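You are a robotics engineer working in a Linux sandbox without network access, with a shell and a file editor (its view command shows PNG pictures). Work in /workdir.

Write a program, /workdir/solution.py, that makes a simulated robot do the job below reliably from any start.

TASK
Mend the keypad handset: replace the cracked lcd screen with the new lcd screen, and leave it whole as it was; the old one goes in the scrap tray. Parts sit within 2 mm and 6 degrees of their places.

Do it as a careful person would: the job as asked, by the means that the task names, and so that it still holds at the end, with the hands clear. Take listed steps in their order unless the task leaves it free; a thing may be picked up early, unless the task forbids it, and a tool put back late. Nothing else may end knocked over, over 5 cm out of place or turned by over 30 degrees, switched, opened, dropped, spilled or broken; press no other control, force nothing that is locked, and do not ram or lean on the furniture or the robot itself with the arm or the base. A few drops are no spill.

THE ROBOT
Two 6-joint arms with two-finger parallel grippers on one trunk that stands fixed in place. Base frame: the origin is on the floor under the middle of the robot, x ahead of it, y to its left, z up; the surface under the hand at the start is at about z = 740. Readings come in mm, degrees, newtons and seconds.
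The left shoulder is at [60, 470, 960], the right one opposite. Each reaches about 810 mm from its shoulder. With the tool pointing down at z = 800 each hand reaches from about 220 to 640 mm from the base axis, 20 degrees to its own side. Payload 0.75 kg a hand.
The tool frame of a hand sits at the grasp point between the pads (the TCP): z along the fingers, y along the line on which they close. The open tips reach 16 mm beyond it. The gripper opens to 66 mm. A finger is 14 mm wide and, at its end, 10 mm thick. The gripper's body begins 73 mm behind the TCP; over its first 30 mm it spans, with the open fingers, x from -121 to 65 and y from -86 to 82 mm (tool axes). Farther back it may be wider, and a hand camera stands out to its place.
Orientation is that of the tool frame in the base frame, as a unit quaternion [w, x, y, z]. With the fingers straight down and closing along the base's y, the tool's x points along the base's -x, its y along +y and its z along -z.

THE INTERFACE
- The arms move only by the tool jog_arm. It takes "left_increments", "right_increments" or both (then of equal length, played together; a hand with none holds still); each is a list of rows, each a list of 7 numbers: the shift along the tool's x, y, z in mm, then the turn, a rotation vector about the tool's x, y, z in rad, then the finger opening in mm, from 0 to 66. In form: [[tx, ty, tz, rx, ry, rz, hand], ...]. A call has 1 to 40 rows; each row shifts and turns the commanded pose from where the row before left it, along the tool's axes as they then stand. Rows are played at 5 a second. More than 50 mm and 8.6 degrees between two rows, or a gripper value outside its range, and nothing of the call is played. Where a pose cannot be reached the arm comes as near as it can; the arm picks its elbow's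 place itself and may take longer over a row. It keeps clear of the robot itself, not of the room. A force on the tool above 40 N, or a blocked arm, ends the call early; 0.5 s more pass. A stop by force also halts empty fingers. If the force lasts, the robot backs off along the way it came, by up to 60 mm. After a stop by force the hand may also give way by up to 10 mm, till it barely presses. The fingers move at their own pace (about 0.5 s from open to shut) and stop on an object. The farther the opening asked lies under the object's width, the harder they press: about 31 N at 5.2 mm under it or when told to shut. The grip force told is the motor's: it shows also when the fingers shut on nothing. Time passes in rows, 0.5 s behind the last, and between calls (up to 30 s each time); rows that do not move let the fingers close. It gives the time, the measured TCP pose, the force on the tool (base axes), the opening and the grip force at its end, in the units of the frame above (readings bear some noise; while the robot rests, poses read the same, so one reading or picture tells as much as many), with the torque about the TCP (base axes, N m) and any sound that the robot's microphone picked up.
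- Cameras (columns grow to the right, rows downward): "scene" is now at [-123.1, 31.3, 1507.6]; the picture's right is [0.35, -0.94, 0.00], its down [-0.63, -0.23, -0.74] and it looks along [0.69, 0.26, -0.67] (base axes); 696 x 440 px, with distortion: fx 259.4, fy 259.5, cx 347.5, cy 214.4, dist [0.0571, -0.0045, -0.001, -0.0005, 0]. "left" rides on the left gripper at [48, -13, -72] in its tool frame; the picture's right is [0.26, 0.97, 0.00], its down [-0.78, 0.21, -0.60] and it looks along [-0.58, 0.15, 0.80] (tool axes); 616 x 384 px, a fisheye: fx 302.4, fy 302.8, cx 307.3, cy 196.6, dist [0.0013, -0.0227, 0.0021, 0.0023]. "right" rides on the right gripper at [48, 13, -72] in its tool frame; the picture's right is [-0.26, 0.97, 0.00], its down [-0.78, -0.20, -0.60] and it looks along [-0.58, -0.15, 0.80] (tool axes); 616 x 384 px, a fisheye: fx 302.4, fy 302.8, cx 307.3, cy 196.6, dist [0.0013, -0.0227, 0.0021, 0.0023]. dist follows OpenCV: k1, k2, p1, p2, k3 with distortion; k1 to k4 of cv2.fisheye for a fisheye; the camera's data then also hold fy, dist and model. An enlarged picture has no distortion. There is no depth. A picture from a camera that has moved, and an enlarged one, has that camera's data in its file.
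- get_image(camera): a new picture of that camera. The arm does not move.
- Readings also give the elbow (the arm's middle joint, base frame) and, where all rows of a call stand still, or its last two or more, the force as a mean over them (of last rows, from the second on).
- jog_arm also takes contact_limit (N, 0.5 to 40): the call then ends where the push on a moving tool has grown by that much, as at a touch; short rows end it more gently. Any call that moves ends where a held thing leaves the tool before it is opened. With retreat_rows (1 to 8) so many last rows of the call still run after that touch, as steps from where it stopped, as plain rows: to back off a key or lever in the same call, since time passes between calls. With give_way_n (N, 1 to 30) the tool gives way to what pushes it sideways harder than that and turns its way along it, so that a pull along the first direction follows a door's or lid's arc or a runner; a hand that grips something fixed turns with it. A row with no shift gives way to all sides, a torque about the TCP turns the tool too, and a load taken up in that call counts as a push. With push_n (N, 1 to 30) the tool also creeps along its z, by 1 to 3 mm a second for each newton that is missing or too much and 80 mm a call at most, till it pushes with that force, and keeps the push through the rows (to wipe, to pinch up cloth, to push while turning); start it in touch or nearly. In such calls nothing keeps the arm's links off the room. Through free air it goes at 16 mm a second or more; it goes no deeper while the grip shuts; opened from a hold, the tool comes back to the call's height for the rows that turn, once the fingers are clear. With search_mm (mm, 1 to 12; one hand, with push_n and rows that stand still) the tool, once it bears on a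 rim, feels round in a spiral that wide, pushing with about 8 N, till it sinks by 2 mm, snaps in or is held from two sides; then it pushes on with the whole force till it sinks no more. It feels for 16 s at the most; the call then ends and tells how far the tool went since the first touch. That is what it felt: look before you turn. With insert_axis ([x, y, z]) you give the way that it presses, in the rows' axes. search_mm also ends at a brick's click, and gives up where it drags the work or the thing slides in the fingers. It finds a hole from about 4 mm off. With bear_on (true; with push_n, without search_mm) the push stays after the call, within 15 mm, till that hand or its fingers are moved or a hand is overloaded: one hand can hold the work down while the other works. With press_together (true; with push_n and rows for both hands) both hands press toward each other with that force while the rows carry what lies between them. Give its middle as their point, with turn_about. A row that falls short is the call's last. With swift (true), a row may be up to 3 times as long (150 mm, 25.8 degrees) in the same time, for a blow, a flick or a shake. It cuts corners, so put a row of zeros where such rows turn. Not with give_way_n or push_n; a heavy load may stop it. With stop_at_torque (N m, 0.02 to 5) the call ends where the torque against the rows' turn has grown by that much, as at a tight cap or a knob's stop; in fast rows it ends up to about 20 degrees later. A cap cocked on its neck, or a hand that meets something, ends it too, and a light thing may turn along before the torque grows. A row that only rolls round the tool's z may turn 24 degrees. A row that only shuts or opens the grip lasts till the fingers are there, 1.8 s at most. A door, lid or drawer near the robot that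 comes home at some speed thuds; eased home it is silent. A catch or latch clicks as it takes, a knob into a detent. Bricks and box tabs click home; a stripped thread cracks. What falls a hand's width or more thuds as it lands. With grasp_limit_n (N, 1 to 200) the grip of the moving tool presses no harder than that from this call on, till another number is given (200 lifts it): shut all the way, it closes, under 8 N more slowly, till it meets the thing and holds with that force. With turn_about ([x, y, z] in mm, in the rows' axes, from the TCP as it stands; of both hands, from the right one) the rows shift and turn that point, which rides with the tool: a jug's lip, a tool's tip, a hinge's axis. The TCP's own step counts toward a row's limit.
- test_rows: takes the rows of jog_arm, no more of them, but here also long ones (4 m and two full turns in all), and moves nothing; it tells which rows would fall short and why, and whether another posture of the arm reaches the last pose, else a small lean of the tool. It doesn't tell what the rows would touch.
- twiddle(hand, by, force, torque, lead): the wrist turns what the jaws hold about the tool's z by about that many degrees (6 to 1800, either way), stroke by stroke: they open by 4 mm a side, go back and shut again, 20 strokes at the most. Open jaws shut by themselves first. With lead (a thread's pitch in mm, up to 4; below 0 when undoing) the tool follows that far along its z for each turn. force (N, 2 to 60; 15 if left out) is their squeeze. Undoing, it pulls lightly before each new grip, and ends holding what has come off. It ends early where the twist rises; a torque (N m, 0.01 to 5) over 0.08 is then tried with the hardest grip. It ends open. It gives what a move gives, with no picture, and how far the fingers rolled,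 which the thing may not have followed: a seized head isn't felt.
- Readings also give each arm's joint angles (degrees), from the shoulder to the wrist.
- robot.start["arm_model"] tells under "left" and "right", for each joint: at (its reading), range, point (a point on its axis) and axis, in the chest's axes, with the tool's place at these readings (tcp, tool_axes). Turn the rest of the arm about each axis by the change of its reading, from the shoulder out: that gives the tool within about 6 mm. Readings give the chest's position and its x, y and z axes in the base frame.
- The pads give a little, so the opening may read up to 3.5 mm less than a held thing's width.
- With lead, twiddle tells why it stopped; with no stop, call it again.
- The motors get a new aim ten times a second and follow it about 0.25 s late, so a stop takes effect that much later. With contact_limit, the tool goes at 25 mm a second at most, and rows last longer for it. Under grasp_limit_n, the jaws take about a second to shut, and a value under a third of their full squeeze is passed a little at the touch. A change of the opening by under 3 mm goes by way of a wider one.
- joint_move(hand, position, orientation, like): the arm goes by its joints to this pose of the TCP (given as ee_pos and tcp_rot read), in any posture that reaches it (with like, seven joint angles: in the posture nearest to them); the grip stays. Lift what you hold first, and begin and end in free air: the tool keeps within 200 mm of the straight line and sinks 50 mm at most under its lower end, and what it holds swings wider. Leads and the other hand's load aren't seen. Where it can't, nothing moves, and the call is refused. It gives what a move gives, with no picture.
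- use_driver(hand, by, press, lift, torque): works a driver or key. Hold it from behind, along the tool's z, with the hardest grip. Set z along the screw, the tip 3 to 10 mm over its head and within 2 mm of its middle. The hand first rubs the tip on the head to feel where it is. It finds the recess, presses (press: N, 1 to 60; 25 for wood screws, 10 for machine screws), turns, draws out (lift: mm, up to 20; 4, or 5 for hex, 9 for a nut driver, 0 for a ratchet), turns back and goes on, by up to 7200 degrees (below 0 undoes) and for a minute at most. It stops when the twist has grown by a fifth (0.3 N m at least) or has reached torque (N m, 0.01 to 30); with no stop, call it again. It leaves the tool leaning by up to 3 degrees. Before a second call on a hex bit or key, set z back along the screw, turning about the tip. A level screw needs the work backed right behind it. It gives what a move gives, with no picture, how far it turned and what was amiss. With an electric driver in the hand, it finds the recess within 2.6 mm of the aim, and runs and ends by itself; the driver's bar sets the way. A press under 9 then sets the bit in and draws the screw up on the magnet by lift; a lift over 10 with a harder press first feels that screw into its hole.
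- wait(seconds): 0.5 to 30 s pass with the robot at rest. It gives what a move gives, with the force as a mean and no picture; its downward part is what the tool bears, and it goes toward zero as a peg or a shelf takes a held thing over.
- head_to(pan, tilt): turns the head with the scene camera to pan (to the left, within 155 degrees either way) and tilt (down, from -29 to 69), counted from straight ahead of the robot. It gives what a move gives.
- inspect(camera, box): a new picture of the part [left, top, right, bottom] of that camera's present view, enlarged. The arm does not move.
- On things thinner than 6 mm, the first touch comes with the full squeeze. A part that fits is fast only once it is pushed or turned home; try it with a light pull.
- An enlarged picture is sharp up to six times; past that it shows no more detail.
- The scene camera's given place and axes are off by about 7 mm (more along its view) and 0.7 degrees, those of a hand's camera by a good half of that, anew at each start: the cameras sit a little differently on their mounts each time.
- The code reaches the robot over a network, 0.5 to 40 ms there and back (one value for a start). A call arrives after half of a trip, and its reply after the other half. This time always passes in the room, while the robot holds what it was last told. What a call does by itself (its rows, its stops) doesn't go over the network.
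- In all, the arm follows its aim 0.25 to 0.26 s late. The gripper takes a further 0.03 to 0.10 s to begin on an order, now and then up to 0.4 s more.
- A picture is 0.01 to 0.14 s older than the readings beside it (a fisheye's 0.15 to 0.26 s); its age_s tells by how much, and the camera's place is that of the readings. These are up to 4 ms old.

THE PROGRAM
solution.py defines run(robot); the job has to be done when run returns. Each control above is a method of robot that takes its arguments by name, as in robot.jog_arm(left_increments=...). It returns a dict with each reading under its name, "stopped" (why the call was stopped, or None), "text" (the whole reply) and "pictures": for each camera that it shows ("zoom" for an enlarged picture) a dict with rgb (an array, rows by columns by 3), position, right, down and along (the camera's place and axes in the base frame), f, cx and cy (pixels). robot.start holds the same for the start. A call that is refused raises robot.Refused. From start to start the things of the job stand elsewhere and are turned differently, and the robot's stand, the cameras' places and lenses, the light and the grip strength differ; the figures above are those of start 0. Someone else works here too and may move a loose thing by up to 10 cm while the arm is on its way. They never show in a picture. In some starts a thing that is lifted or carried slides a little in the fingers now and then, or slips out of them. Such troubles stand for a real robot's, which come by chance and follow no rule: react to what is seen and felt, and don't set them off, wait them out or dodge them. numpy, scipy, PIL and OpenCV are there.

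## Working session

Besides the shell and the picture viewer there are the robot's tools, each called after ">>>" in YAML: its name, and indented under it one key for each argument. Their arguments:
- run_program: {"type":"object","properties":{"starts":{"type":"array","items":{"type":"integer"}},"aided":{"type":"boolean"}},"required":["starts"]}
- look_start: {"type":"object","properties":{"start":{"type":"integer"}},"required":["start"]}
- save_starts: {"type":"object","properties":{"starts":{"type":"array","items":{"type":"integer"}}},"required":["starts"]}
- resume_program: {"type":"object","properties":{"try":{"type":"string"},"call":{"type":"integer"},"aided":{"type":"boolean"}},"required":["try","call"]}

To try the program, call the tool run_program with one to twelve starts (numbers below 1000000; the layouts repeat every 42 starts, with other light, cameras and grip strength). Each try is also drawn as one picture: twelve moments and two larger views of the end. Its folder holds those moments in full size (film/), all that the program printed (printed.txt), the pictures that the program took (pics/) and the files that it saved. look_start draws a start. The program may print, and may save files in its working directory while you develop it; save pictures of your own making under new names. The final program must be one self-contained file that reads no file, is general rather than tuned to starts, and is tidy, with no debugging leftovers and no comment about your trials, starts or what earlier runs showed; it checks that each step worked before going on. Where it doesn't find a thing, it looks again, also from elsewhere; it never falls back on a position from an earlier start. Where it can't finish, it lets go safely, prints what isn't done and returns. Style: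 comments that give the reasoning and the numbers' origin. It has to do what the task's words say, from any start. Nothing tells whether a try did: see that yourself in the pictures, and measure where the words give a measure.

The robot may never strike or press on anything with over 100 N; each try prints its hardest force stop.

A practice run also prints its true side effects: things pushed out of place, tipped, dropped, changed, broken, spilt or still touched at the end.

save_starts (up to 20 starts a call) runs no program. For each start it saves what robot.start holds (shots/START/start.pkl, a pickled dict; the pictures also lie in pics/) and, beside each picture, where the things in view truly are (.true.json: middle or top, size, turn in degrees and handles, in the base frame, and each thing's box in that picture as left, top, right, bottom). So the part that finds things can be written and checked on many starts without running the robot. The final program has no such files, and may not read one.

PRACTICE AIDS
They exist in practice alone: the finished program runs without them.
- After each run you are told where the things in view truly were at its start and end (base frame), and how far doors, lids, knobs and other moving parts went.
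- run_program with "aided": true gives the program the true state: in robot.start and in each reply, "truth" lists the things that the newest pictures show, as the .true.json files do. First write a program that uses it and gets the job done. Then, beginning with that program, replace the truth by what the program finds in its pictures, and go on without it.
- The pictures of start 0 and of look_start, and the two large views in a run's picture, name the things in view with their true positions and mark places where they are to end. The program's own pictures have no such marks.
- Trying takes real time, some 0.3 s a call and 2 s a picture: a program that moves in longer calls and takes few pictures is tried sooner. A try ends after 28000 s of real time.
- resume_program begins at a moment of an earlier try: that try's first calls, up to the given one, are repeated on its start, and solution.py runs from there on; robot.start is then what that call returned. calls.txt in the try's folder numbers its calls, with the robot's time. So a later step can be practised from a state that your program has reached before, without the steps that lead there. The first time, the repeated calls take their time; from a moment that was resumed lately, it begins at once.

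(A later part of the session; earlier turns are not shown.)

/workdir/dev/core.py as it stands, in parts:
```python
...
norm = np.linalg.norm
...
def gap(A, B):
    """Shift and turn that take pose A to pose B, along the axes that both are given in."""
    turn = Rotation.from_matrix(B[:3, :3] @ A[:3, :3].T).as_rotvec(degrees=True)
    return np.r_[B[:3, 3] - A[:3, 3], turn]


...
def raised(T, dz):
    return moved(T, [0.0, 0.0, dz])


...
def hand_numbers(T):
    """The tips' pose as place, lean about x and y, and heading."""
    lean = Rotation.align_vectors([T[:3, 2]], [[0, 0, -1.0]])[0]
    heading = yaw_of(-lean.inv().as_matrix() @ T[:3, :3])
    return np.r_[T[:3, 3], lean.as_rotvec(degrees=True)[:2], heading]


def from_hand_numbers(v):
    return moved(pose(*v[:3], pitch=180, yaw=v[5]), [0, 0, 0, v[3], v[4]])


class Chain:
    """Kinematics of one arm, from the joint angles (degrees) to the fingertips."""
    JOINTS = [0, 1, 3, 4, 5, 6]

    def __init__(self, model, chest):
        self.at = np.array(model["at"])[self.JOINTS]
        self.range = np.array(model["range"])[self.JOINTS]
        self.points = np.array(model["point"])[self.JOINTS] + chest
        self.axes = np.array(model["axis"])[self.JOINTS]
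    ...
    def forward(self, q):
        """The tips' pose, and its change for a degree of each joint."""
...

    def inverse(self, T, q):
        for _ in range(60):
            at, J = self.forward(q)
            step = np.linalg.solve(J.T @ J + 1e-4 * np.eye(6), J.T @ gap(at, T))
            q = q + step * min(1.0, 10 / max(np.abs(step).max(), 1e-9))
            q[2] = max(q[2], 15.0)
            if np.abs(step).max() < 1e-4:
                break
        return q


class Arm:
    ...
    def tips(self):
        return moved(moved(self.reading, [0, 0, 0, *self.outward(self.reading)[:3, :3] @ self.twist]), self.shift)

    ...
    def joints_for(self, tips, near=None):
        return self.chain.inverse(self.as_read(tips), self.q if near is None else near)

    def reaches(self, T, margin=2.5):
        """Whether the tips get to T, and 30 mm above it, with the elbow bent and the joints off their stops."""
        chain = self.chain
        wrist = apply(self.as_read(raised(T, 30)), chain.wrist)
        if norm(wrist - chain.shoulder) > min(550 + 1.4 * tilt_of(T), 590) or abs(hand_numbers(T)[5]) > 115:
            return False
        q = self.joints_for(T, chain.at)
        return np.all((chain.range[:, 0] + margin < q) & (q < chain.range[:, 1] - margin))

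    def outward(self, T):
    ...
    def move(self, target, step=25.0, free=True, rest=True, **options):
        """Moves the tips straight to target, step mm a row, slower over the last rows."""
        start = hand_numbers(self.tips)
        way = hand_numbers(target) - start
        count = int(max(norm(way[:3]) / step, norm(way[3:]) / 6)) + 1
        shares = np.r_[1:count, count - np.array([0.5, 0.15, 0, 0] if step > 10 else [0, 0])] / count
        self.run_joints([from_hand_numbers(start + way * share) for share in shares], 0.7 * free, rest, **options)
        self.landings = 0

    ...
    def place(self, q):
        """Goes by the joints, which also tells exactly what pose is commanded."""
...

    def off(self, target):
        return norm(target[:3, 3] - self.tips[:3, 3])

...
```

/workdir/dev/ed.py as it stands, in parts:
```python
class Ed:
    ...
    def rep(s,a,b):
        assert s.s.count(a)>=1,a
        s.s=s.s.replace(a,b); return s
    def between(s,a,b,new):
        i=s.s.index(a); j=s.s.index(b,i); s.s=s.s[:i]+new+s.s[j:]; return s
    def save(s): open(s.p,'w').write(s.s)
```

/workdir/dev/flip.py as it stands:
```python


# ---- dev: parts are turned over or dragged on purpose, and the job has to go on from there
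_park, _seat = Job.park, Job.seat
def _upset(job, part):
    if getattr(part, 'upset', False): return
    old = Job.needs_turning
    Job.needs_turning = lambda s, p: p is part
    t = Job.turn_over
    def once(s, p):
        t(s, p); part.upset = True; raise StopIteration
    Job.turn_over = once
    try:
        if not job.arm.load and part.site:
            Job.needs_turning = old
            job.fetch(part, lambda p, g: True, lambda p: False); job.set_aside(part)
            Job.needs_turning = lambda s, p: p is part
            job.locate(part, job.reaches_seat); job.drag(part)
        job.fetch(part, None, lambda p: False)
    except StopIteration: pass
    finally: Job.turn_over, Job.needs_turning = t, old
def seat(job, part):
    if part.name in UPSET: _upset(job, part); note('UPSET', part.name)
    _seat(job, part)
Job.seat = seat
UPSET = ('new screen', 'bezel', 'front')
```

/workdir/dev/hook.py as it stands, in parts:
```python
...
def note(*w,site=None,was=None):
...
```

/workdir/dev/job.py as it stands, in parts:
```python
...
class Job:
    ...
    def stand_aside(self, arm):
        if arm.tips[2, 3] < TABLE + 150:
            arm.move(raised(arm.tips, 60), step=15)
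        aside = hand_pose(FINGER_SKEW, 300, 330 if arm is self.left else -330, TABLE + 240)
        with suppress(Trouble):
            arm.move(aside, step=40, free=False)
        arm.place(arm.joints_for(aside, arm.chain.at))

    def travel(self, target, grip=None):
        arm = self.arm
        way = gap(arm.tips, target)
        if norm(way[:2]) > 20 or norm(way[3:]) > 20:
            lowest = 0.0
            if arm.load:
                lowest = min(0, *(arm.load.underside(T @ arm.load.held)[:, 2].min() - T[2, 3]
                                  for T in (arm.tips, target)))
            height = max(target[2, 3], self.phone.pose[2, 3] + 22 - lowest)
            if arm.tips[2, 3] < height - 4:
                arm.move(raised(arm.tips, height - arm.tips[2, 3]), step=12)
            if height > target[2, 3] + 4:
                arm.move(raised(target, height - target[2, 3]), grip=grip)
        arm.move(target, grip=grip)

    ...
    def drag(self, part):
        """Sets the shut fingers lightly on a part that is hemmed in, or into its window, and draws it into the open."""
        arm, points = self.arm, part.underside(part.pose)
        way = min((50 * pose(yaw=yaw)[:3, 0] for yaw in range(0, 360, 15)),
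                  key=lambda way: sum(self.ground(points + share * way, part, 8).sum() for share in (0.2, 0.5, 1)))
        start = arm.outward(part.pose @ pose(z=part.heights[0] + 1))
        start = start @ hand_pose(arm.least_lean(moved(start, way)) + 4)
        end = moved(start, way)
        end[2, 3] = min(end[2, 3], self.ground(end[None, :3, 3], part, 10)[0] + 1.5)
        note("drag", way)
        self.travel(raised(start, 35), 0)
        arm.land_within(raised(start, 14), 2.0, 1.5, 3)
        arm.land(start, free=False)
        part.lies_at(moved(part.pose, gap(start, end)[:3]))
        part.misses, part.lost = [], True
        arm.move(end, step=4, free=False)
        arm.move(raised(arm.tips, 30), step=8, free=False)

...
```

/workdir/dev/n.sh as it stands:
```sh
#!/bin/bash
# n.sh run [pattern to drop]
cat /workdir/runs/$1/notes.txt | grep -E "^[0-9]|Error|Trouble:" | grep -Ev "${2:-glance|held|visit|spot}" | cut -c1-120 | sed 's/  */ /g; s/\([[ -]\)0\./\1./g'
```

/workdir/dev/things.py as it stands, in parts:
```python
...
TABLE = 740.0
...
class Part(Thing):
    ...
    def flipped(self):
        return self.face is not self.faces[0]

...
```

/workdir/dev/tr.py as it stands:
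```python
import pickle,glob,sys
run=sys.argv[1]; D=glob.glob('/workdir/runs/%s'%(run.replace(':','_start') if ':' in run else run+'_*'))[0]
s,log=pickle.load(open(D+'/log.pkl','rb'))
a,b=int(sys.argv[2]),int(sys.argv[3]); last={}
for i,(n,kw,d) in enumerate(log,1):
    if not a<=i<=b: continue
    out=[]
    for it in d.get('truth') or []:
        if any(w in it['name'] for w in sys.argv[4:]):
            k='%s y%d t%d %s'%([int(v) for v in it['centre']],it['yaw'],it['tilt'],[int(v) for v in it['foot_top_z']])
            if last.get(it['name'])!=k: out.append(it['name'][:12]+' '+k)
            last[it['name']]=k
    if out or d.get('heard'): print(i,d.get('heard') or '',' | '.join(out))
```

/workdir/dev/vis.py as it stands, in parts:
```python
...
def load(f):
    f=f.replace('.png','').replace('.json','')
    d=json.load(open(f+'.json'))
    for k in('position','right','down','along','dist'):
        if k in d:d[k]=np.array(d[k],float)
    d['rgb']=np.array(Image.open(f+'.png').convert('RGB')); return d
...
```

```bash
cd /workdir; dev/n.sh 044_start101 "glance|spot" | awk '$1>=225 && $1<=312' | cut -c1-150; python3 - <<'E'
import pickle,numpy as np
np.set_printoptions(linewidth=200,precision=1,suppress=True)
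st,log=pickle.load(open('/workdir/runs/044_start101/log.pkl','rb'))
for i in list(range(232,240))+list(range(254,284)):
    n,kw,d=log[i]
    print(i+1,n,len(kw.get('right_increments',[])),np.array(d.get('right_ee_pos',[0])),np.array(d.get('right_joint angles',[0])),np.array(d.get('right_force',[0])))
E
```

```text
226 land [-.38 .47 .14 -.16 .14 -.17]
227 set down [.25 -.60 .82 .27 -.01 -.22]
230 chose right (0, 10) -26 [6.10 .00] True 40
233 k55 lying bezel 76/76+-1 [-97.07 -279.20 -27.84 .10 -.02 -.53]
233 chose right (0, 10) -26 [6.10 .00] True 32
233 drag [50.00 .00 .00]
236 land [-.57 1.11 -.73 .04 .26 -.43]
238 >> stopped in row 11 (right hand): the force on the tool passed its limit at 41 N (the readings are from after 
238 TROUBLE the right arm was stopped: stopped in row 11 (right hand): the force on the tool passed its limit at 41 N 
238 ===== seat bezel
243 k56 found bezel 55/55+33 [-91.73 -284.82 -29.00 .53 .11 -3.62]
243 chose right (0, 10) -26 [6.10 .00] True 32
245 k57 lying bezel 76/76+-2 [-91.91 -288.23 -27.89 .10 .16 -3.30]
245 chose right (0, 10) -26 [6.10 .00] True 32
248 k58 lying bezel 76/76+-5 [-91.98 -288.12 -27.84 -.13 .02 -3.05]
249 land [-.01 1.57 1.29 -.14 .11 -.22]
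250 land [-.17 -.41 .45 -.03 -.12 -.08]
252 k59 lying bezel 76/76+-6 [-91.90 -288.10 -27.85 -.02 -.04 -3.03]
252 beside [.28 -.53 .46]
254 gripped [-.75 .20 .75 -.11 .32 -.16] 39.8
256 turn over [-84.00 -288.91 21.37 .00 -.00 20.25]
258 >> right hand out of reach, approached as far as the arm can: row 18 (row 18: joint 6 at its end (1 is at the s
258 TROUBLE the right arm was stopped: out of reach
258 ===== seat bezel
260 turn over [-24.00 -288.91 21.37 .00 -.00 20.25]
261 >> right hand out of reach, approached as far as the arm can: row 3 (row 3: joint 6 at its end (1 is at the sho
261 TROUBLE the right arm was stopped: out of reach
261 ===== seat bezel
263 turn over [23.28 -391.17 28.32 -.00 -.00 -79.75]
264 >> right hand out of reach, approached as far as the arm can: row 7 (row 7: joint 4, 6 at its end (1 is at the 
264 TROUBLE the right arm was stopped: out of reach
264 ===== seat bezel
267 >> right hand out of reach, approached as far as the arm can: row 2 (row 2: joint 4, 6 at its end (1 is at the 
267 set aside [101.44 -93.56 -29.00 .00 .00 -90.00]
268 >> right hand out of reach, approached as far as the arm can: row 5 (row 5: joint 4 at its end (1 is at the sho
268 TROUBLE the right arm was stopped: out of reach
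268 ===== seat bezel
270 set aside [101.44 -93.56 -29.00 .00 .00 -90.00]
271 >> right hand out of reach, approached as far as the arm can: row 3 (row 3: joint 4 at its end (1 is at the sho
271 TROUBLE the right arm was stopped: out of reach
271 ===== seat bezel
273 set aside [101.44 -93.56 -29.00 .00 .00 -90.00]
274 >> right hand out of reach, approached as far as the arm can: row 3 (row 3: joint 4 at its end (1 is at the sho
274 TROUBLE the right arm was stopped: out of reach
274 ===== seat bezel
276 set aside [101.44 -93.56 -29.00 .00 .00 -90.00]
277 >> right hand out of reach, approached as far as the arm can: row 3 (row 3: joint 4 at its end (1 is at the sho
277 TROUBLE the right arm was stopped: out of reach
277 ===== seat bezel
280 set aside [101.44 -93.56 -29.00 .00 .00 -90.00]
281 >> right hand out of reach, approached as far as the arm can: row 4 (row 4: joint 4 at its end (1 is at the sho
281 TROUBLE the right arm was stopped: out of reach
281 ===== seat bezel
283 set aside [101.44 -93.56 -29.00 .00 .00 -90.00]
284 >> right hand out of reach, approached as far as the arm can: row 3 (row 3: joint 4 at its end (1 is at the sho
284 TROUBLE the right arm was stopped: out of reach
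284 ===== seat bezel
286 set aside [101.44 -93.56 -29.00 .00 .00 -90.00]
287 >> right hand out of reach, approached as far as the arm can: row 3 (row 3: joint 4 at its end (1 is at the sho
287 TROUBLE the right arm was stopped: out of reach
287 ===== seat bezel
289 set aside [101.44 -93.56 -29.00 .00 .00 -90.00]
290 >> right hand out of reach, approached as far as the arm can: row 3 (row 3: joint 4 at its end (1 is at the sho
290 TROUBLE the right arm was stopped: out of reach
290 ===== seat bezel
293 set aside [101.44 -93.56 -29.00 .00 .00 -90.00]
294 >> right hand out of reach, approached as far as the arm can: row 4 (row 4: joint 4 at its end (1 is at the sho
294 TROUBLE the right arm was stopped: out of reach
294 ===== seat bezel
296 set aside [101.44 -93.56 -29.00 .00 .00 -90.00]
297 >> right hand out of reach, approached as far as the arm can: row 3 (row 3: joint 4 at its end (1 is at the sho
297 TROUBLE the right arm was stopped: out of reach
297 ===== seat bezel
299 set aside [101.44 -93.56 -29.00 .00 .00 -90.00]
300 >> right hand out of reach, approached as far as the arm can: row 3 (row 3: joint 4 at its end (1 is at the sho
300 TROUBLE the right arm was stopped: out of reach
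300 
302 set aside [-98.56 -273.56 -29.00 .00 .00 -.00]
303 >> right hand out of reach, approached as far as the arm can: row 4 (row 4: joint 4 at its end (1 is at the sho
304 >> heard: thud
304 >> stopped in row 4 (right hand): the held thing left the tool; the commanded pose is now the measured one
307 set aside [-98.56 -273.56 -29.00 .00 .00 -.00]
310 k60 held bezel 14/72+-15 [4.93 13.46 1.85 3.12 1.17 4.55]
233 inspect 0 [0] [0] [0]
234 jog_arm 13 [ 421.  -428.5  808.3] [  8.5  16.    0.  123.   -6.4  33.6   7.2] [ 3.7 -1.6 -1.7]
235 jog_arm 8 [ 418.2 -429.1  790.6] [  8.5  18.5   0.  123.7  -7.   30.8   7.2] [-0.3 -0.3 -0.8]
236 jog_arm 11 [ 419.6 -427.6  770.7] [  8.6  22.    0.  123.6  -7.4  27.6   8.7] [-6.6 -0.7  2.5]
237 jog_arm 11 [ 419.8 -428.6  758. ] [  8.3  24.1   0.  123.7  -7.5  25.2   8.2] [-7.4 -0.9  2.9]
238 jog_arm 18 [ 433.4 -431.6  756.6] [  7.6  26.8   0.  118.1  -6.3  31.1   5.9] [2.5 0.  4.3]
239 jog_arm 2 [ 433.8 -433.8  756.7] [  7.4  26.7   0.  118.2  -6.8  31.    6.4] [ 4.6 -1.5 -2.8]
240 jog_arm 4 [ 429.7 -432.8  783. ] [  7.5  22.5   0.  118.2  -5.5  36.1   5.2] [ 1.1  0.1 -5. ]
255 jog_arm 10 [ 439.8 -438.9  770.3] [ 4.4 41.3  0.  89.6  0.5 75.4  8.3] [10.   0.7 -4.9]
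256 jog_arm 7 [ 440.5 -439.4  781.8] [ 4.4 40.1  0.  89.3  0.4 77.1  8.3] [ 1.   0.2 -2. ]
257 jog_arm 13 [ 441.4 -438.2  847.5] [ 4.5 32.9  0.  87.8  0.6 85.7  8.5] [ 7.1  1.  -1.8]
258 jog_arm 25 [ 421.  -444.4  847. ] [ -10.5   18.2    0.   153.7  147.9   58.6 -174.9] [2.6 1.2 4.5]
259 jog_arm 4 [ 419.9 -445.3  872.6] [ -10.5    9.9    0.   154.3  144.9   51.7 -169.7] [ 4.8 -0.7 -7.2]
260 joint_move 0 [ 420.2 -445.9  873.2] [ -10.5    9.7    0.   154.3  145.1   51.6 -169.6] [ 2.6 -0.6 -6.7]
261 jog_arm 10 [ 449.5 -446.4  861. ] [ -10.2   19.8    0.   149.2  148.1   60.9 -174.9] [-5.3 -0.1  5.1]
262 jog_arm 4 [ 451.8 -446.6  885.8] [ -10.2   13.     0.   149.1  145.8   55.1 -170.7] [ 1.4 -1.  -7.4]
263 joint_move 0 [ 451.4 -446.2  885.9] [ -10.2   13.     0.   149.1  145.5   55.1 -170.7] [ 1.1  0.9 -6.9]
264 jog_arm 33 [ 467.  -464.4  885.1] [  -0.3    5.2    0.   143.8  174.9   25.1 -174.9] [-1.3 -1.8 -7.1]
265 jog_arm 4 [ 466.9 -464.3  915.4] [  -0.2   -1.1    0.   142.4  173.    17.5 -173.2] [-0.4  0.8 -6.8]
266 joint_move 0 [ 466.7 -464.2  915.6] [  -0.2   -1.2    0.   142.4  172.9   17.4 -173.2] [ 3.9 -1.1 -5. ]
267 jog_arm 16 [ 460.4 -460.2  925.5] [   0.9   -4.3    0.   142.4  175.5   12.9 -175.2] [ 2.5 -1.5 -5.2]
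268 jog_arm 25 [ 492.4 -417.8  920.7] [   7.     1.5    0.   130.2  175.9   -2.2 -152.6] [-7.5  0.   0.8]
269 jog_arm 4 [ 492.4 -419.6  941.7] [   7.3   -1.2    0.   127.6  171.2   -9.  -151.8] [ -3.1  16.  -10.4]
270 joint_move 0 [ 492.4 -419.2  941.8] [   7.3   -1.2    0.   127.5  171.2   -9.  -152.8] [ 4.8  6.9 -3.5]
271 jog_arm 23 [ 501.2 -405.5  931.8] [   9.1    2.3    0.   123.2  172.5  -14.  -147.8] [-9.8 10.9 -3. ]
272 jog_arm 4 [ 501.2 -406.3  951.6] [   9.3    0.3    0.   120.6  173.   -19.7 -146.8] [-1.6  2.1 -6.4]
273 joint_move 0 [ 501.2 -406.3  951.8] [   9.3    0.3    0.   120.6  173.   -19.7 -147.1] [ 6.   3.6 -1.3]
274 jog_arm 21 [ 511.5 -390.5  938.2] [  11.2    4.8    0.   115.9  173.4  -23.8 -138.5] [-8.3 -0.7 -1.5]
275 jog_arm 4 [ 510.9 -391.9  959.4] [  11.2    3.1    0.   113.1  173.6  -29.5 -138.8] [-1.4  2.3 -6.3]
276 joint_move 0 [ 510.7 -392.   959.5] [  11.2    3.1    0.   113.1  173.6  -29.6 -138.9] [ 5.1  2.  -0.2]
277 jog_arm 20 [ 516.6 -383.4  948.7] [  12.2    6.1    0.   110.3  173.7  -32.  -134.1] [-9.4  0.4 -1.6]
278 jog_arm 4 [ 517.2 -383.7  969.2] [  12.3    5.1    0.   107.   173.8  -37.6 -133.7] [-1.1  1.7 -6.4]
279 joint_move 0 [ 517.5 -383.7  969.6] [  12.3    5.     0.   107.   173.8  -37.5 -133.7] [7.3 1.9 0.2]
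280 jog_arm 14 [ 301.2 -331.2  998.9] [  33.9  -16.1    0.   119.1  174.1  -73.8 -144.9] [2.2 1.2 2.5]
281 jog_arm 23 [ 341.3 -324.3  977.9] [  30.8   -8.9    0.   116.3  174.1  -67.7 -136.3] [-5.9 -3.1 -2.9]
282 jog_arm 4 [ 342.4 -325.8 1002.9] [  30.6   -9.5    0.   112.   174.1  -73.5 -136.4] [-0.8  0.4 -4.6]
283 joint_move 0 [ 342.2 -326.  1003. ] [  30.6   -9.5    0.   111.9  174.1  -73.6 -136.5] [ 3.   1.5 -0.3]
284 jog_arm 21 [ 371.6 -320.8  984.1] [  28.7   -4.     0.   109.7  174.2  -69.3 -129.7] [-5.7 -2.5 -2.8]
```

```bash
cd /workdir; dev/n.sh 044_start99 "glance|spot" | awk '$1>=160 && $1<=200' | cut -c1-150; ls runs/044_start99 | head -20; cat dev/see.py | head -30; python3 dev/tr.py 044:99 170 190 "new" | head -20
```

```text
160 UPSET new screen
162 k39 found new screen(BACK) 52/52+0 [123.19 -109.52 -29.51 .15 -.11 2.70]
162 chose right (-90, 10) -26 [5.20 20.40] True 40
164 k40 lying new screen(BACK) 52/52+0 [116.11 -98.18 -30.93 1.87 1.97 4.99]
164 chose right (-90, 10) -26 [5.20 20.40] True 32
167 k41 lying new screen(BACK) 52/52+0 [116.64 -99.70 -30.54 2.19 2.47 5.28]
168 land [-.22 -.50 .08 .01 .01 -.16]
170 k42 lying new screen(BACK) 52/52+0 [117.06 -99.89 -30.36 2.52 2.33 5.14]
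170 beside [.06 .42 .75]
172 gripped [-.39 .57 .08 -.19 .11 -.02] 45.0
174 turn over [-85.85 -81.01 28.86 -7.23 5.69 103.34]
177 land [2.84 .77 2.64 .15 -.66 -.24]
178 land [-.24 -.18 -.22 -.08 -.14 .14]
184 k43 seek new screen(BACK) 33/52+-14 [-43.08 -77.69 -12.85 -.17 25.56 3.50]
189 k44 seek new screen(BACK) 36/52+-3 [-79.75 18.65 7.04 .28 26.82 4.72]
191 k45 seek new screen(BACK) 36/52+-1 [18.88 9.42 1.63 .61 -14.71 4.02]
193 k46 seek new screen(BACK) 33/52+0 [50.73 -182.05 -8.63 -.08 -8.09 1.99]
195 k47 seek new screen(BACK) 29/41+-1 [-38.84 211.70 -2.90 -27.04 22.41 51.67]
195 TROUBLE the new screen was not found
195 ===== seat new screen
198 UPSET new screen
200 k48 seek new screen(BACK) 38/52+-3 [-74.88 -31.80 -.30 1.79 -1.01 -89.41]
calls.txt
film
film.png
k001.jpg
k001.pkl
k002.jpg
k002.pkl
k003.jpg
k003.pkl
k004.jpg
k004.pkl
k005.jpg
k005.pkl
k006.jpg
k006.pkl
k007.jpg
k007.pkl
k008.jpg
k008.pkl
k009.jpg
# usage: see.py run cols scale k1 k2 ...   (draws the fits of kept pictures)
exec(open('/workdir/dev/off.py').read())
ims=[]
for k in sys.argv[4:]:
    raw=k.endswith('r'); k=int(k.rstrip('r'))
    d=K(sys.argv[1],k); p=d['pic']
    im=p['rgb'].copy()
    if not raw: im[cv2.morphologyEx(np.uint8(p['clear']),cv2.MORPH_GRADIENT,np.ones((2,2),np.uint8))>0]=(0,255,255)
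    for what,name,T,e in ([] if raw else d['fits']):
        if not len(e): continue
        sp,ok,_=measure_edges(p,T,e,3.0); ok&=np.abs(misses(p,T,e,sp))<1
        a,b,_=piece_pixels(p,T,e)
        for u,v,o in zip(a,b,ok):
            if np.abs(np.r_[u,v]).max()<5000: cv2.line(im,tuple(np.rint((u*.8+v*.2)*8).astype(int)),tuple(np.rint((u*.2+v*.8)*8).astype(int)),(0,255,0) if o else (255,0,255),1,cv2.LINE_AA,3)
    cv2.putText(im,str(k),(5,25),0,.9,(255,255,0),2); ims.append(im)
show(ims,int(sys.argv[2]),scale=float(sys.argv[3]))
170  new lcd scre [485, -166, 742] y93 t180 [740, 744]
171  new lcd scre [484, -166, 742] y93 t179 [740, 745]
172  new lcd scre [485, -166, 742] y93 t180 [740, 744]
173  new lcd scre [484, -166, 751] y93 t180 [749, 753]
174  new lcd scre [484, -165, 764] y93 t179 [762, 767]
175  new lcd scre [484, -164, 841] y93 t179 [839, 844]
176  new lcd scre [283, -136, 828] y-5 t91 [809, 848]
177  new lcd scre [282, -137, 798] y-5 t91 [779, 817]
178  new lcd scre [279, -137, 795] y-10 t91 [776, 814]
179  new lcd scre [279, -137, 781] y-11 t91 [762, 800]
180  new lcd scre [296, -134, 758] y-166 t90 [740, 776]
```

```bash
cd /workdir; python3 dev/see.py 044:99 3 0.6 43r 44r 48r
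```

```text
(no output)
```

View /tmp/m.png

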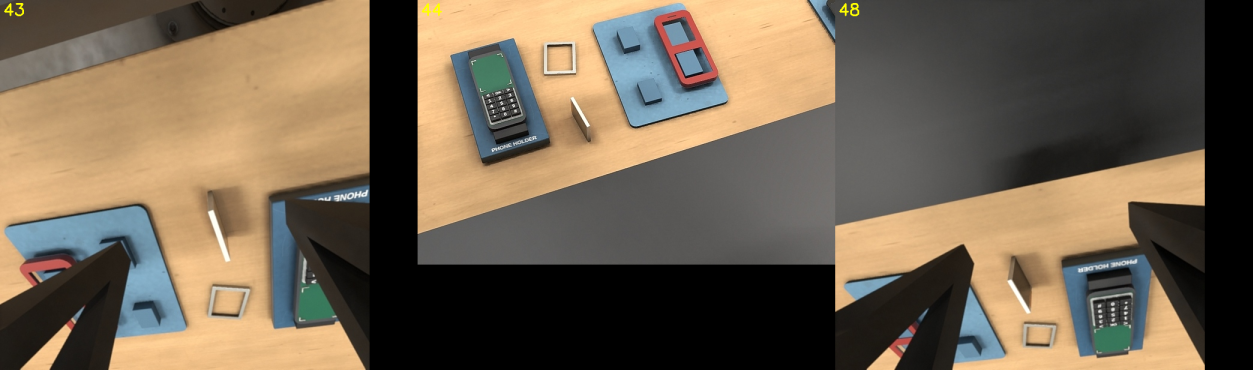

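```bash
cd /workdir/dev; cp core.py old/core_i.py; cp things.py old/things_i.py; cp job.py old/job_i.py; cat ed.py; python3 - <<'E'
import sys; sys.path.insert(0,'/workdir/dev')
from ed import Ed
e=Ed('core.py')
e.rep('''        q = self.joints_for(T, chain.at)
        return np.all((chain.range[:, 0] + margin < q) & (q < chain.range[:, 1] - margin))
''','''        return chain.allows(self.joints_for(T, chain.at), margin)

    def winds_up(self, target):
        """Whether the straight way to target would run a joint into its stop or leave the wrist flipped."""
        q = self.q
        for T in between(self.tips, target, np.linspace(0.05, 1, 20)):
            q = self.joints_for(T, q)
            if not self.chain.allows(q, 0):
                return True
        return np.abs(q - self.joints_for(target, self.chain.at)).max() > 30
''')
e.rep('''    def inverse(self, T, q):''','''    def allows(self, q, margin):
        return np.all((self.range[:, 0] + margin < q) & (q < self.range[:, 1] - margin))

    def inverse(self, T, q):''')
e.rep('''class Chain:''','''def between(A, B, shares):
    """Poses of the tips at those shares of the way from A to B."""
    start, end = hand_numbers(A), hand_numbers(B)
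    return [from_hand_numbers(start + share * (end - start)) for share in shares]


class Chain:''')
e.rep('''        start = hand_numbers(self.tips)
        way = hand_numbers(target) - start
''','''        way = hand_numbers(target) - hand_numbers(self.tips)
''')
e.rep('''[from_hand_numbers(start + way * share) for share in shares], 0.7''','''between(self.tips, target, shares), 0.7''')
e.rep('''    def off(self, target):''','''    def swing(self, target):
        """Goes to target in the usual posture: the wrist turns in legs of 30 degrees while the tips go straight."""
        start, end = self.q, self.joints_for(target, self.chain.at)
        here, there = self.reading[:3, 3], self.chain.forward(end)[0][:3, 3]
        for share in np.linspace(0, 1, 2 + int(np.abs(end - start)[3:].max() / 30))[1:]:
            q = start + share * (end - start)
            for _ in range(3):
                T, J = self.chain.forward(q)
                q[:3] += np.linalg.solve(J[:3, :3], here + share * (there - here) - T[:3, 3]).clip(-10, 10)
            self.place(q)

    def off(self, target):''')
e.save()
e=Ed('job.py')
e.rep('''        arm.place(arm.joints_for(aside, arm.chain.at))
''','''        arm.swing(aside)
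''')
e.rep('''        way = gap(arm.tips, target)
        if norm(way[:2]) > 20 or norm(way[3:]) > 20:
''','''        if arm.winds_up(target):
            note("swing", arm.q, arm.joints_for(target, arm.chain.at))
            with suppress(Trouble):
                arm.move(raised(arm.tips, max(TABLE + 170 - arm.tips[2, 3], 0)), step=15, free=False)
            arm.swing(raised(target, max(TABLE + 170 - target[2, 3], 0)))
        way = gap(arm.tips, target)
        if norm(way[:2]) > 20 or norm(way[3:]) > 20:
''')
e.rep('''        arm.move(end, step=4, free=False)
''','''        with suppress(Trouble):
            arm.move(end, step=4, free=False, contact_limit=20)
''')
e.save()
E
cd ..; dev/mk.sh dev/hook.py dev/flip.py; grep -n "place(" dev/*.py | grep -E "^dev/(core|job)"; sed -n 1,30p dev/sk.py
```

```text
class Ed:
    def __init__(s,f): s.p='/workdir/dev/'+f; s.s=open(s.p).read()
    def rep(s,a,b):
        assert s.s.count(a)>=1,a
        s.s=s.s.replace(a,b); return s
    def between(s,a,b,new):
        i=s.s.index(a); j=s.s.index(b,i); s.s=s.s[:i]+new+s.s[j:]; return s
    def save(s): open(s.p,'w').write(s.s)
dev/core.py:596:    def place(self, q):
dev/core.py:615:            self.place(q)
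dev/job.py:763:        arm.place(arm.q)
# seek on kept pictures
import time
exec(open('/workdir/dev/off.py').read()); exec(open('/workdir/dev/things.py').read()); exec(open('/workdir/dev/job.py').read())
ds=pickle.load(open('/workdir/dev/ds.pkl','rb'))
class R:
    def __init__(s,run):
        D=glob.glob('/workdir/runs/%s'%run.replace(':','_start'))[0]; s.start=pickle.load(open(D+'/log.pkl','rb'))[0]
        s.start['pictures']=pickle.load(open(glob.glob('/workdir/shots/*/start.pkl')[0],'rb'))['pictures']
L=[]
def note(*w,**k): L.append(w)
sel=[o for o in ds if o['what'] in('seek','found') and eval(sys.argv[1])]
for o in sel:
    job=Job(R(o['run'])); d=K(o['run'],o['k']); p=d['pic']; eye=d['eye']
    job.phone.pose=pose(*o['phone'][:2],770); job.sunk=lambda part,T: np.clip(740-part.underside(T)[:,2].min(),-40,99)*(0.2 if 740<part.underside(T)[:,2].min() else .8)
    part=next(q for q in job.parts if q.name==o['name']); part.lies_at(pose())
    scene=norm(eye[:3,3]-o['centre'])>500
    ray=eye[:3,:3]@[(p['rgb'].shape[1]/2-p['cx'])/p['f'],(p['rgb'].shape[0]/2-p['cy'])/p['f'],1]; c=eye[:3,3]+ray*(755-eye[2,3])/ray[2]
    uv=pixels(p,apply(inv(eye),o['centre'])); vis=0<uv[0]<p['rgb'].shape[1] and 0<uv[1]<p['rgb'].shape[0] and p['clear'][int(uv[1]),int(uv[0])]>0
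    t=time.time(); ok=job.seek(part,p,eye,pose(*c),150 if scene else 90,1 if scene else 5); f=L[-1][2]
    off=norm(part.pose[:2,3]-o['centre'][:2]) if ok else -1
    good=ok and off<25 and part.flipped==(o['tilt']>90) and (part.face.symmetric or abs((yaw_of(part.pose)-o['yaw']-90+180*part.flipped+180)%360-180)<30)
    if not good or '-v' in sys.argv: print('ok ' if good else 'WRONG' if ok else 'miss',o['run'],o['k'],o['name'][:5],'t%d'%o['tilt'],'scene'*int(scene),'vis'*int(vis),'d%d'%norm(c[:2]-o['centre'][:2]),'%d/%d+%d'%(f.hits,f.shown,f.signs),'%.0fs'%(time.time()-t),flush=True)
print(len(sel))
```

>>> run_program:
  starts: [101,96,130,137]
  aided: true

```text
start 101: the program ran to its end; ended at 926 s after 449 calls; force stops 0; side effects: none; picture: runs/045_start101/film.png
truly, at the start (base frame, mm): new lcd screen middle [439.0, -264.0, 755.0], turned -115.0 degrees; keypad middle [487.0, -150.0, 774.0], turned -90.0 degrees; phone front middle [515.0, -150.0, 772.0], turned -90.0 degrees; cracked lcd screen middle [539.0, -150.0, 772.0], turned -90.0 degrees; scrap top [478.0, 20.0, 744.0], turned -77.0 degrees; scrap tray middle [478.0, 20.0, 751.0], turned -77.0 degrees; phone holder middle [515.0, -150.0, 753.0], turned -90.0 degrees; spare screen board middle [467.0, -308.0, 750.0], turned -115.0 degrees
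truly, at the end (base frame, mm): new lcd screen middle [539.0, -150.0, 772.0], turned -90.0 degrees; keypad phone middle [515.0, -150.0, 767.0], turned -90.0 degrees; keypad middle [487.0, -150.0, 774.0], turned -90.0 degrees; screen bezel middle [539.0, -150.0, 773.0], turned 90.0 degrees; phone front middle [515.0, -150.0, 772.0], turned -90.0 degrees; cracked lcd screen middle [478.0, 19.0, 746.0], turned -39.0 degrees; scrap top [478.0, 20.0, 744.0], turned -77.0 degrees; spare screen board middle [467.0, -308.0, 750.0], turned -115.0 degrees; folded blue t-shirt middle [555.0, 446.0, 769.0], turned -89.0 degrees; folded blue t-shirt middle [561.0, 438.0, 749.0], turned -91.0 degrees; phone holder middle [515.0, -150.0, 753.0], turned -90.0 degrees; replacement screen middle [455.0, -633.0, 754.0], turned -90.0 degrees; scrap tray middle [478.0, 20.0, 751.0], turned -77.0 degrees
calls 449 downs 2 stirs 3 lands 44 ['202 right arm was stopped: stopped in row 11 (right hand): the held th'] injected 0

start 96: the program ran to its end; ended at 1976 s after 693 calls; force stops 0; side effects: none; picture: runs/045_start96/film.png
truly, at the start (base frame, mm): new lcd screen middle [362.0, -279.0, 755.0], turned -73.0 degrees; keypad phone middle [415.0, -100.0, 767.0], turned -90.0 degrees; keypad middle [387.0, -100.0, 774.0], turned -90.0 degrees; phone front middle [415.0, -100.0, 772.0], turned -90.0 degrees; cracked lcd screen middle [439.0, -100.0, 772.0], turned -90.0 degrees; scrap top [435.0, 81.0, 744.0], turned -65.0 degrees; spare screen board middle [412.0, -293.0, 750.0], turned -73.0 degrees; phone holder middle [415.0, -100.0, 753.0], turned -90.0 degrees; replacement screen middle [355.0, -583.0, 754.0], turned -90.0 degrees; scrap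 tray middle [435.0, 81.0, 751.0], turned -65.0 degrees; pressure plate middle [515.0, -583.0, 757.0], turned -90.0 degrees; purple phone middle [355.0, -675.0, 757.0], turned -90.0 degrees; phone board middle [435.0, -675.0, 746.0], turned -90.0 degrees
truly, at the end (base frame, mm): new lcd screen middle [439.0, -100.0, 772.0], turned -90.0 degrees; keypad phone middle [415.0, -100.0, 767.0], turned -90.0 degrees; keypad middle [387.0, -100.0, 774.0], turned -90.0 degrees; screen bezel middle [358.0, -485.0, 765.0], turned -167.0 degrees; phone front middle [424.0, -329.0, 757.0], turned -73.0 degrees; cracked lcd screen middle [438.0, 84.0, 746.0], turned -33.0 degrees; scrap top [435.0, 80.0, 744.0], turned -65.0 degrees; spare screen board middle [412.0, -293.0, 750.0], turned -73.0 degrees; folded blue t-shirt middle [455.0, 496.0, 769.0], turned -89.0 degrees; folded blue t-shirt middle [461.0, 488.0, 749.0], turned -91.0 degrees; phone holder middle [415.0, -100.0, 753.0], turned -90.0 degrees; replacement screen middle [354.0, -584.0, 754.0], turned -90.0 degrees; scrap tray middle [435.0, 80.0, 751.0], turned -65.0 degrees; pressure plate middle [515.0, -583.0, 757.0], turned -90.0 degrees; purple phone middle [355.0, -675.0, 757.0], turned -90.0 degrees; phone board middle [435.0, -675.0, 746.0], turned -90.0 degrees
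Stopped, because the bezel was not found.
Not done: seat the bezel.
Not done: seat the front.
calls 693 downs 1 stirs 0 lands 42 ['85 right arm was stopped: stopped in row 6 (right hand): the held thin', '373 right arm was stopped: stopped in row 13 (right hand): the held th', '413 fingers do not get down beside the bezel', '453 bezel was not found', '479 bezel was not found'] injected 0

start 130: the program ran to its end; ended at 1699 s after 604 calls; force stops 0; side effects: none; picture: runs/045_start130/film.png
truly, at the start (base frame, mm): new lcd screen middle [346.0, -142.0, 755.0], turned -118.0 degrees; keypad middle [337.0, 0.0, 774.0], turned -90.0 degrees; phone front middle [365.0, 0.0, 772.0], turned -90.0 degrees; cracked lcd screen middle [389.0, 0.0, 772.0], turned -90.0 degrees; scrap top [390.0, 197.0, 744.0], turned -117.0 degrees; scrap tray middle [390.0, 197.0, 751.0], turned -117.0 degrees; phone holder middle [365.0, 0.0, 753.0], turned -90.0 degrees; spare screen board middle [372.0, -187.0, 750.0], turned -118.0 degrees; keypad phone leaflet middle [701.0, 13.0, 873.0], turned -108.0 degrees
truly, at the end (base frame, mm): new lcd screen middle [490.0, -401.0, 758.0], turned -70.0 degrees; keypad phone middle [365.0, 0.0, 767.0], turned -90.0 degrees; keypad middle [337.0, 0.0, 774.0], turned -90.0 degrees; screen bezel middle [420.0, -182.0, 747.0], turned -118.0 degrees; phone front middle [356.0, -219.0, 757.0], turned -118.0 degrees; cracked lcd screen middle [389.0, 198.0, 746.0], turned -134.0 degrees; scrap top [390.0, 197.0, 744.0], turned -117.0 degrees; replacement screen middle [305.0, -483.0, 754.0], turned -90.0 degrees; spare screen board middle [372.0, -187.0, 750.0], turned -118.0 degrees; scrap tray middle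 [390.0, 197.0, 751.0], turned -117.0 degrees; pressure plate middle [465.0, -483.0, 757.0], turned -90.0 degrees; purple phone middle [305.0, -575.0, 757.0], turned -90.0 degrees; folded blue t-shirt middle [405.0, 596.0, 769.0], turned -89.0 degrees; phone board middle [385.0, -575.0, 746.0], turned -90.0 degrees; folded blue t-shirt middle [411.0, 588.0, 749.0], turned -91.0 degrees; foam pad middle [465.0, -575.0, 755.0], turned -90.0 degrees
Stopped, because the new screen was not found.
Not done: seat the new screen.
Not done: seat the bezel.
Not done: seat the front.
calls 604 downs 0 stirs 0 lands 18 ['200 new screen was not found', '234 new screen was not found', '271 new screen was not found', '292 new screen was not found', '310 new screen was not found'] injected 0

start 137: the program ran to its end; ended at 985 s after 496 calls; force stops 0; side effects: none; picture: runs/045_start137/film.png
truly, at the start (base frame, mm): new lcd screen middle [497.0, -239.0, 755.0], turned -62.0 degrees; keypad middle [437.0, -50.0, 774.0], turned -90.0 degrees; phone front middle [465.0, -50.0, 772.0], turned -90.0 degrees; cracked lcd screen middle [489.0, -50.0, 772.0], turned -90.0 degrees; scrap top [500.0, 115.0, 744.0], turned -102.0 degrees; scrap tray middle [500.0, 115.0, 751.0], turned -102.0 degrees; phone holder middle [465.0, -50.0, 753.0], turned -90.0 degrees; spare screen board middle [549.0, -243.0, 750.0], turned -62.0 degrees
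truly, at the end (base frame, mm): new lcd screen middle [489.0, -50.0, 772.0], turned -90.0 degrees; keypad phone middle [465.0, -50.0, 767.0], turned -90.0 degrees; keypad middle [437.0, -50.0, 774.0], turned -90.0 degrees; screen bezel middle [489.0, -50.0, 773.0], turned 90.0 degrees; phone front middle [465.0, -50.0, 772.0], turned -90.0 degrees; cracked lcd screen middle [497.0, 102.0, 746.0], turned -37.0 degrees; scrap top [500.0, 115.0, 744.0], turned -102.0 degrees; replacement screen middle [405.0, -533.0, 754.0], turned -90.0 degrees; spare screen board middle [549.0, -243.0, 750.0], turned -62.0 degrees; folded blue t-shirt middle [505.0, 546.0, 769.0], turned -89.0 degrees; folded blue t-shirt middle [511.0, 538.0, 749.0], turned -91.0 degrees; scrap tray middle [500.0, 115.0, 751.0], turned -102.0 degrees; purple phone middle [405.0, -625.0, 757.0], turned -90.0 degrees; phone holder middle [465.0, -50.0, 753.0], turned -90.0 degrees; pressure plate middle [565.0, -533.0, 757.0], turned -90.0 degrees; phone board middle [485.0, -625.0, 746.0], turned -90.0 degrees
calls 492 downs 3 stirs 2 lands 43 ['188 right arm was stopped: out of reach', '194 right arm was stopped: out of reach', '200 right arm was stopped: out of reach'] injected 0
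```

```bash
cd /workdir; for s in 101 96 130 137; do echo "=== $s"; grep -E "TROUBLE|>> .*(stopped|reach)|drag|turn over|swing|found" runs/045_start$s/notes.txt | cut -c1-170 | sed 's/  */ /g' | head -32; done; python3 dev/tr.py 045:130 168 186 "new" | head -20;  python3 dev/tr.py 045:96 395 445 "bezel" | awk 'NR%2==0'
```

```text
=== 101
122 drag [-35.36 35.36 0.00]
131 k30 found new screen 61/61+6 [-104.40 -251.20 -30.00 0.67 -0.19 -0.29]
143 turn over [-87.19 -291.60 21.37 0.00 -0.00 20.04]
143 swing [9.61 38.62 92.16 1.10 75.15 9.82] [-13.23 30.31 154.29 -32.11 -80.28 -5.34]
156 swing [-18.09 28.78 158.90 -37.00 -82.60 -7.92] [6.15 6.00 122.90 -4.64 47.89 9.01]
164 k34 found new screen(BACK) 52/52+0 [-97.89 -361.25 -30.02 0.49 -0.23 65.56]
176 turn over [-34.00 -390.83 27.83 -0.00 -0.00 -59.96]
185 k38 found new screen 61/61+6 [-87.16 -393.23 -29.20 0.64 -0.48 -8.29]
202 >> stopped in row 11 (right hand): the held thing left the tool; the commanded pose is now the measured one
202 TROUBLE the right arm was stopped: stopped in row 11 (right hand): the held thing left the tool; the commanded pose is now the measured one
207 k43 found new screen 71/71+6 [22.89 -0.47 -0.41 -0.02 0.02 -0.19]
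235 drag [50.00 0.00 0.00]
240 >> stopped in row 11 (right hand): the force on the tool changed by as much as was asked; the commanded pose now lies on the row's line, as far along as the tool
243 k51 found bezel 67/67+9 [-85.06 -273.92 -29.09 0.54 0.09 7.19]
255 turn over [-83.26 -288.67 21.37 0.00 -0.00 20.15]
255 swing [7.79 41.79 85.87 -2.60 78.89 1.72] [-12.01 30.46 153.76 -30.90 -80.10 -5.27]
270 swing [-17.87 29.07 159.00 -35.99 -83.06 -7.99] [6.68 6.36 122.51 -4.94 47.85 9.73]
278 k55 found bezel(BACK) 95/95+9 [-101.35 -314.52 -29.83 0.11 -1.05 18.87]
290 turn over [-62.66 -391.75 23.88 -0.00 -0.00 -99.85]
301 k59 found bezel 64/64+12 [-71.60 -375.85 -28.62 0.82 -0.25 80.07]
357 drag [50.00 0.00 0.00]
362 >> stopped in row 10 (right hand): the force on the tool changed by as much as was asked; the commanded pose now lies on the row's line, as far along as the tool
365 k74 found front 91/108+23 [-37.51 -323.50 -26.49 1.10 -0.98 -0.33]
380 turn over [-40.60 -367.62 36.17 -0.00 -0.00 -59.80]
390 k79 found front(BACK) 109/124+22 [-74.17 -346.32 -25.27 1.99 -0.62 115.77]
403 turn over [-37.48 -395.53 36.26 -0.00 -0.00 -79.80]
412 k83 found front 84/97+23 [-56.10 -362.98 -25.41 0.80 1.08 -86.92]
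=== 96
85 >> stopped in row 6 (right hand): the held thing left the tool; the commanded pose is now the measured one
85 TROUBLE the right arm was stopped: stopped in row 6 (right hand): the held thing left the tool; the commanded pose is now the measured one
93 k22 found cracked screen 60/61+6 [12.04 181.25 -28.20 0.45 0.67 60.70]
140 drag [50.00 0.00 0.00]
149 k34 found new screen 71/71+6 [-30.30 -90.77 -31.27 0.50 -0.16 0.89]
163 turn over [52.36 -290.73 26.45 0.00 -0.00 23.60]
163 swing [33.79 46.49 76.43 14.69 80.01 31.01] [1.66 29.76 151.72 -18.45 -79.33 0.44]
176 swing [-1.31 27.69 157.10 -21.20 -83.09 -1.10] [11.60 9.45 117.58 0.12 49.03 11.51]
184 k38 found new screen(BACK) 52/52+0 [39.18 -313.36 -31.06 -0.00 0.27 55.42]
196 turn over [-100.18 259.23 21.37 0.00 -0.00 83.60]
210 k42 found new screen 55/61+6 [-80.71 217.47 -28.30 2.63 -0.02 120.09]
304 drag [50.00 0.00 0.00]
313 k67 found bezel 67/67+9 [-18.37 -90.68 -31.24 0.52 0.01 -10.03]
325 turn over [104.43 -391.84 22.08 -0.00 -0.00 -76.46]
335 k71 found bezel(BACK) 95/95+9 [74.09 -357.24 -31.90 -0.35 -0.89 68.50]
349 turn over [50.70 -370.38 27.39 3.94 7.34 -56.36]
359 k76 found bezel(BACK) 86/86+5 [34.09 -433.97 -26.45 -6.18 2.66 47.09]
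371 turn over [-35.41 -392.53 27.39 5.34 6.78 -76.32]
373 >> stopped in row 13 (right hand): the held thing left the tool; the commanded pose is now the measured one
373 TROUBLE the right arm was stopped: stopped in row 13 (right hand): the held thing left the tool; the commanded pose is now the measured one
378 k80 found bezel(BACK) 94/95+9 [26.45 -455.45 -23.23 -10.33 11.10 45.97]
394 turn over [-41.74 -372.74 27.37 6.73 6.01 -96.28]
403 k86 found bezel(BACK) 95/95+9 [-60.96 -411.86 -31.87 -0.48 -0.50 -24.11]
413 TROUBLE the fingers do not get down beside the bezel
432 turn over [4.71 -373.00 27.39 5.34 6.78 -76.32]
453 TROUBLE the bezel was not found
463 k101 found bezel 45/55+19 [-24.90 -387.43 -13.94 35.05 -9.34 -37.65]
479 TROUBLE the bezel was not found
491 k109 found bezel 45/55+9 [-19.69 -392.39 -21.86 34.72 -9.53 -37.95]
507 TROUBLE the bezel was not found
523 TROUBLE the bezel was not found
533 k122 found bezel 45/55+11 [-19.16 -391.67 -22.07 35.20 -9.79 -37.33]
=== 130
134 drag [50.00 0.00 0.00]
144 k33 found new screen 71/71+6 [112.33 -93.04 -30.88 0.04 -0.31 0.56]
156 turn over [129.41 -367.94 26.38 -0.00 -0.00 -43.78]
166 k37 found new screen(BACK) 52/52+0 [102.75 -374.59 -30.73 -0.16 0.41 39.46]
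178 turn over [105.27 -391.77 12.15 4.45 7.16 -63.68]
200 TROUBLE the new screen was not found
216 k50 found new screen(BACK) 29/36+0 [31.81 227.87 -13.97 -2.71 -2.25 -31.87]
234 TROUBLE the new screen was not found
250 k61 found new screen(BACK) 29/35+0 [31.06 228.17 -14.04 0.16 0.52 -30.76]
255 k63 found new screen(BACK) 35/38+-1 [2.38 183.43 7.02 -5.79 -18.48 -27.37]
271 TROUBLE the new screen was not found
276 k70 found new screen(BACK) 35/40+-1 [26.54 231.52 9.24 -9.35 -10.33 -30.82]
292 TROUBLE the new screen was not found
310 TROUBLE the new screen was not found
326 TROUBLE the new screen was not found
336 k88 found new screen(BACK) 29/35+0 [27.55 225.05 -13.58 -9.11 0.96 56.78]
352 k94 found new screen(BACK) 30/35+0 [31.01 228.03 -13.98 0.65 0.01 -30.80]
362 k97 found new screen(BACK) 29/35+0 [33.15 226.28 -13.63 -8.88 -5.95 -35.00]
378 TROUBLE the new screen was not found
394 TROUBLE the new screen was not found
412 TROUBLE the new screen was not found
422 k115 found new screen(BACK) 29/35+0 [30.47 228.76 -14.14 5.00 0.69 -28.75]
432 k118 found new screen(BACK) 29/35+0 [21.22 221.89 1.18 -3.06 -5.87 -33.49]
442 k121 found new screen(BACK) 29/36+0 [33.59 227.56 -14.00 -3.60 -2.07 -32.31]
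458 TROUBLE the new screen was not found
463 k128 found new screen(BACK) 31/36+0 [39.79 168.44 -29.03 13.35 4.96 64.97]
473 k131 found new screen(BACK) 29/36+0 [34.05 227.67 -14.63 -3.41 -3.33 -32.27]
478 k133 found new screen(BACK) 33/35+0 [9.61 180.31 0.42 -4.20 -14.22 -27.41]
494 TROUBLE the new screen was not found
510 TROUBLE the new screen was not found
528 k149 found new screen(BACK) 29/34+-1 [34.30 230.00 -28.02 0.13 -0.28 59.34]
538 k152 found new screen(BACK) 29/36+0 [34.18 228.00 -14.66 -2.53 -6.03 -33.19]
=== 137
124 drag [50.00 0.00 0.00]
134 k31 found new screen 71/71+6 [-18.11 -91.18 -31.83 -0.10 1.01 -0.66]
148 turn over [-26.89 -97.19 21.37 -0.00 -0.00 -0.73]
148 swing [31.37 37.44 95.31 33.99 39.30 95.32] [62.45 40.30 114.29 -110.56 69.07 154.10]
163 k36 found new screen(BACK) 52/52+0 [-33.03 -126.51 -30.79 0.48 0.14 -81.22]
177 turn over [-74.19 -143.86 21.37 -0.00 -0.00 59.27]
177 swing [27.14 35.06 100.19 36.02 42.91 80.21] [23.27 31.43 140.70 -37.59 -70.94 2.62]
188 >> right hand out of reach, approached as far as the arm can: row 5 (row 5: joint 6 at its end (1 is at the shoulder); short by 8.0 mm and 0.0 degrees)
188 TROUBLE the right arm was stopped: out of reach
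190 turn over [-74.19 -103.86 21.37 -0.00 -0.00 59.27]
190 swing [23.31 22.23 141.91 140.19 63.79 -171.61] [31.23 32.24 137.06 -29.89 -68.03 3.10]
194 >> right hand out of reach, approached as far as the arm can: row 9 (row 9: joint 6 at its end (1 is at the shoulder); short by 4.0 mm and 1.0 degrees)
194 TROUBLE the right arm was stopped: out of reach
196 turn over [-34.19 -83.86 25.78 -0.00 -0.00 59.27]
196 swing [31.12 24.81 137.74 147.20 59.98 -172.00] [30.67 33.72 127.88 -32.39 -61.45 7.66]
200 >> right hand out of reach, approached as far as the arm can: row 3 (row 3: joint 6 at its end (1 is at the shoulder); short by 9.0 mm and 3.0 degrees)
200 TROUBLE the right arm was stopped: out of reach
202 turn over [-74.53 -210.34 21.37 -0.00 -0.00 -60.73]
202 swing [31.00 30.90 128.60 147.51 59.88 -172.91] [59.84 49.49 91.47 -60.34 100.20 146.39]
224 k41 found new screen 69/71+6 [-119.77 -183.86 -31.88 0.68 0.12 -34.79]
283 drag [50.00 0.00 0.00]
292 k56 found bezel 67/67+9 [-16.98 -94.70 -31.76 0.09 0.45 0.42]
306 turn over [-23.72 -94.90 21.37 -0.00 -0.00 -0.70]
316 k61 found bezel(BACK) 85/85+4 [-59.84 -122.99 -30.12 0.42 0.33 -41.89]
329 turn over [-90.39 -119.02 21.37 0.00 -0.00 59.30]
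329 swing [29.87 41.78 86.18 23.51 63.20 57.90] [30.09 31.51 141.44 -30.35 -71.41 1.10]
341 swing [25.89 28.90 146.96 -34.11 -74.29 -0.50] [47.99 17.30 105.92 -6.92 53.99 51.82]
349 k65 found bezel 64/64+22 [-90.16 -151.23 -31.74 0.69 0.61 66.18]
407 drag [-25.00 43.30 0.00]
412 >> stopped in row 11 (right hand): the force on the tool changed by as much as was asked; the commanded pose now lies on the row's line, as far along as the tool
416 k82 found front 87/93+25 [-67.22 -243.07 -27.53 0.76 1.04 -3.02]
430 turn over [-27.49 -296.05 25.81 -0.00 -0.00 -40.60]
168  new lcd scre [496, -369, 742] y134 t180 [740, 744]
175  new lcd scre [497, -369, 742] y134 t180 [740, 744]
177  new lcd scre [496, -369, 751] y134 t180 [749, 753]
178  new lcd scre [498, -369, 763] y134 t180 [761, 765]
179  new lcd scre [497, -369, 824] y134 t180 [822, 826]
180  new lcd scre [497, -395, 813] y-91 t86 [794, 833]
181  new lcd scre [496, -395, 782] y-92 t85 [762, 801]
182  new lcd scre [497, -394, 785] y-85 t85 [765, 804]
183  new lcd scre [496, -395, 770] y-87 t84 [751, 790]
184  new lcd scre [490, -401, 758] y-70 t90 [740, 776]
396  screen bezel [350, -472, 837] y-141 t87 [816, 859]
398  screen bezel [351, -472, 791] y-150 t87 [769, 813]
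429  screen bezel [331, -506, 743] y66 t179 [740, 745]
431  screen bezel [332, -506, 755] y66 t180 [753, 758]
433  screen bezel [331, -507, 841] y66 t180 [838, 844]
435  screen bezel [399, -474, 804] y72 t86 [783, 826]
437  screen bezel [399, -474, 792] y69 t85 [770, 814]
439  screen bezel [358, -485, 765] y-167 t90 [740, 791]
```

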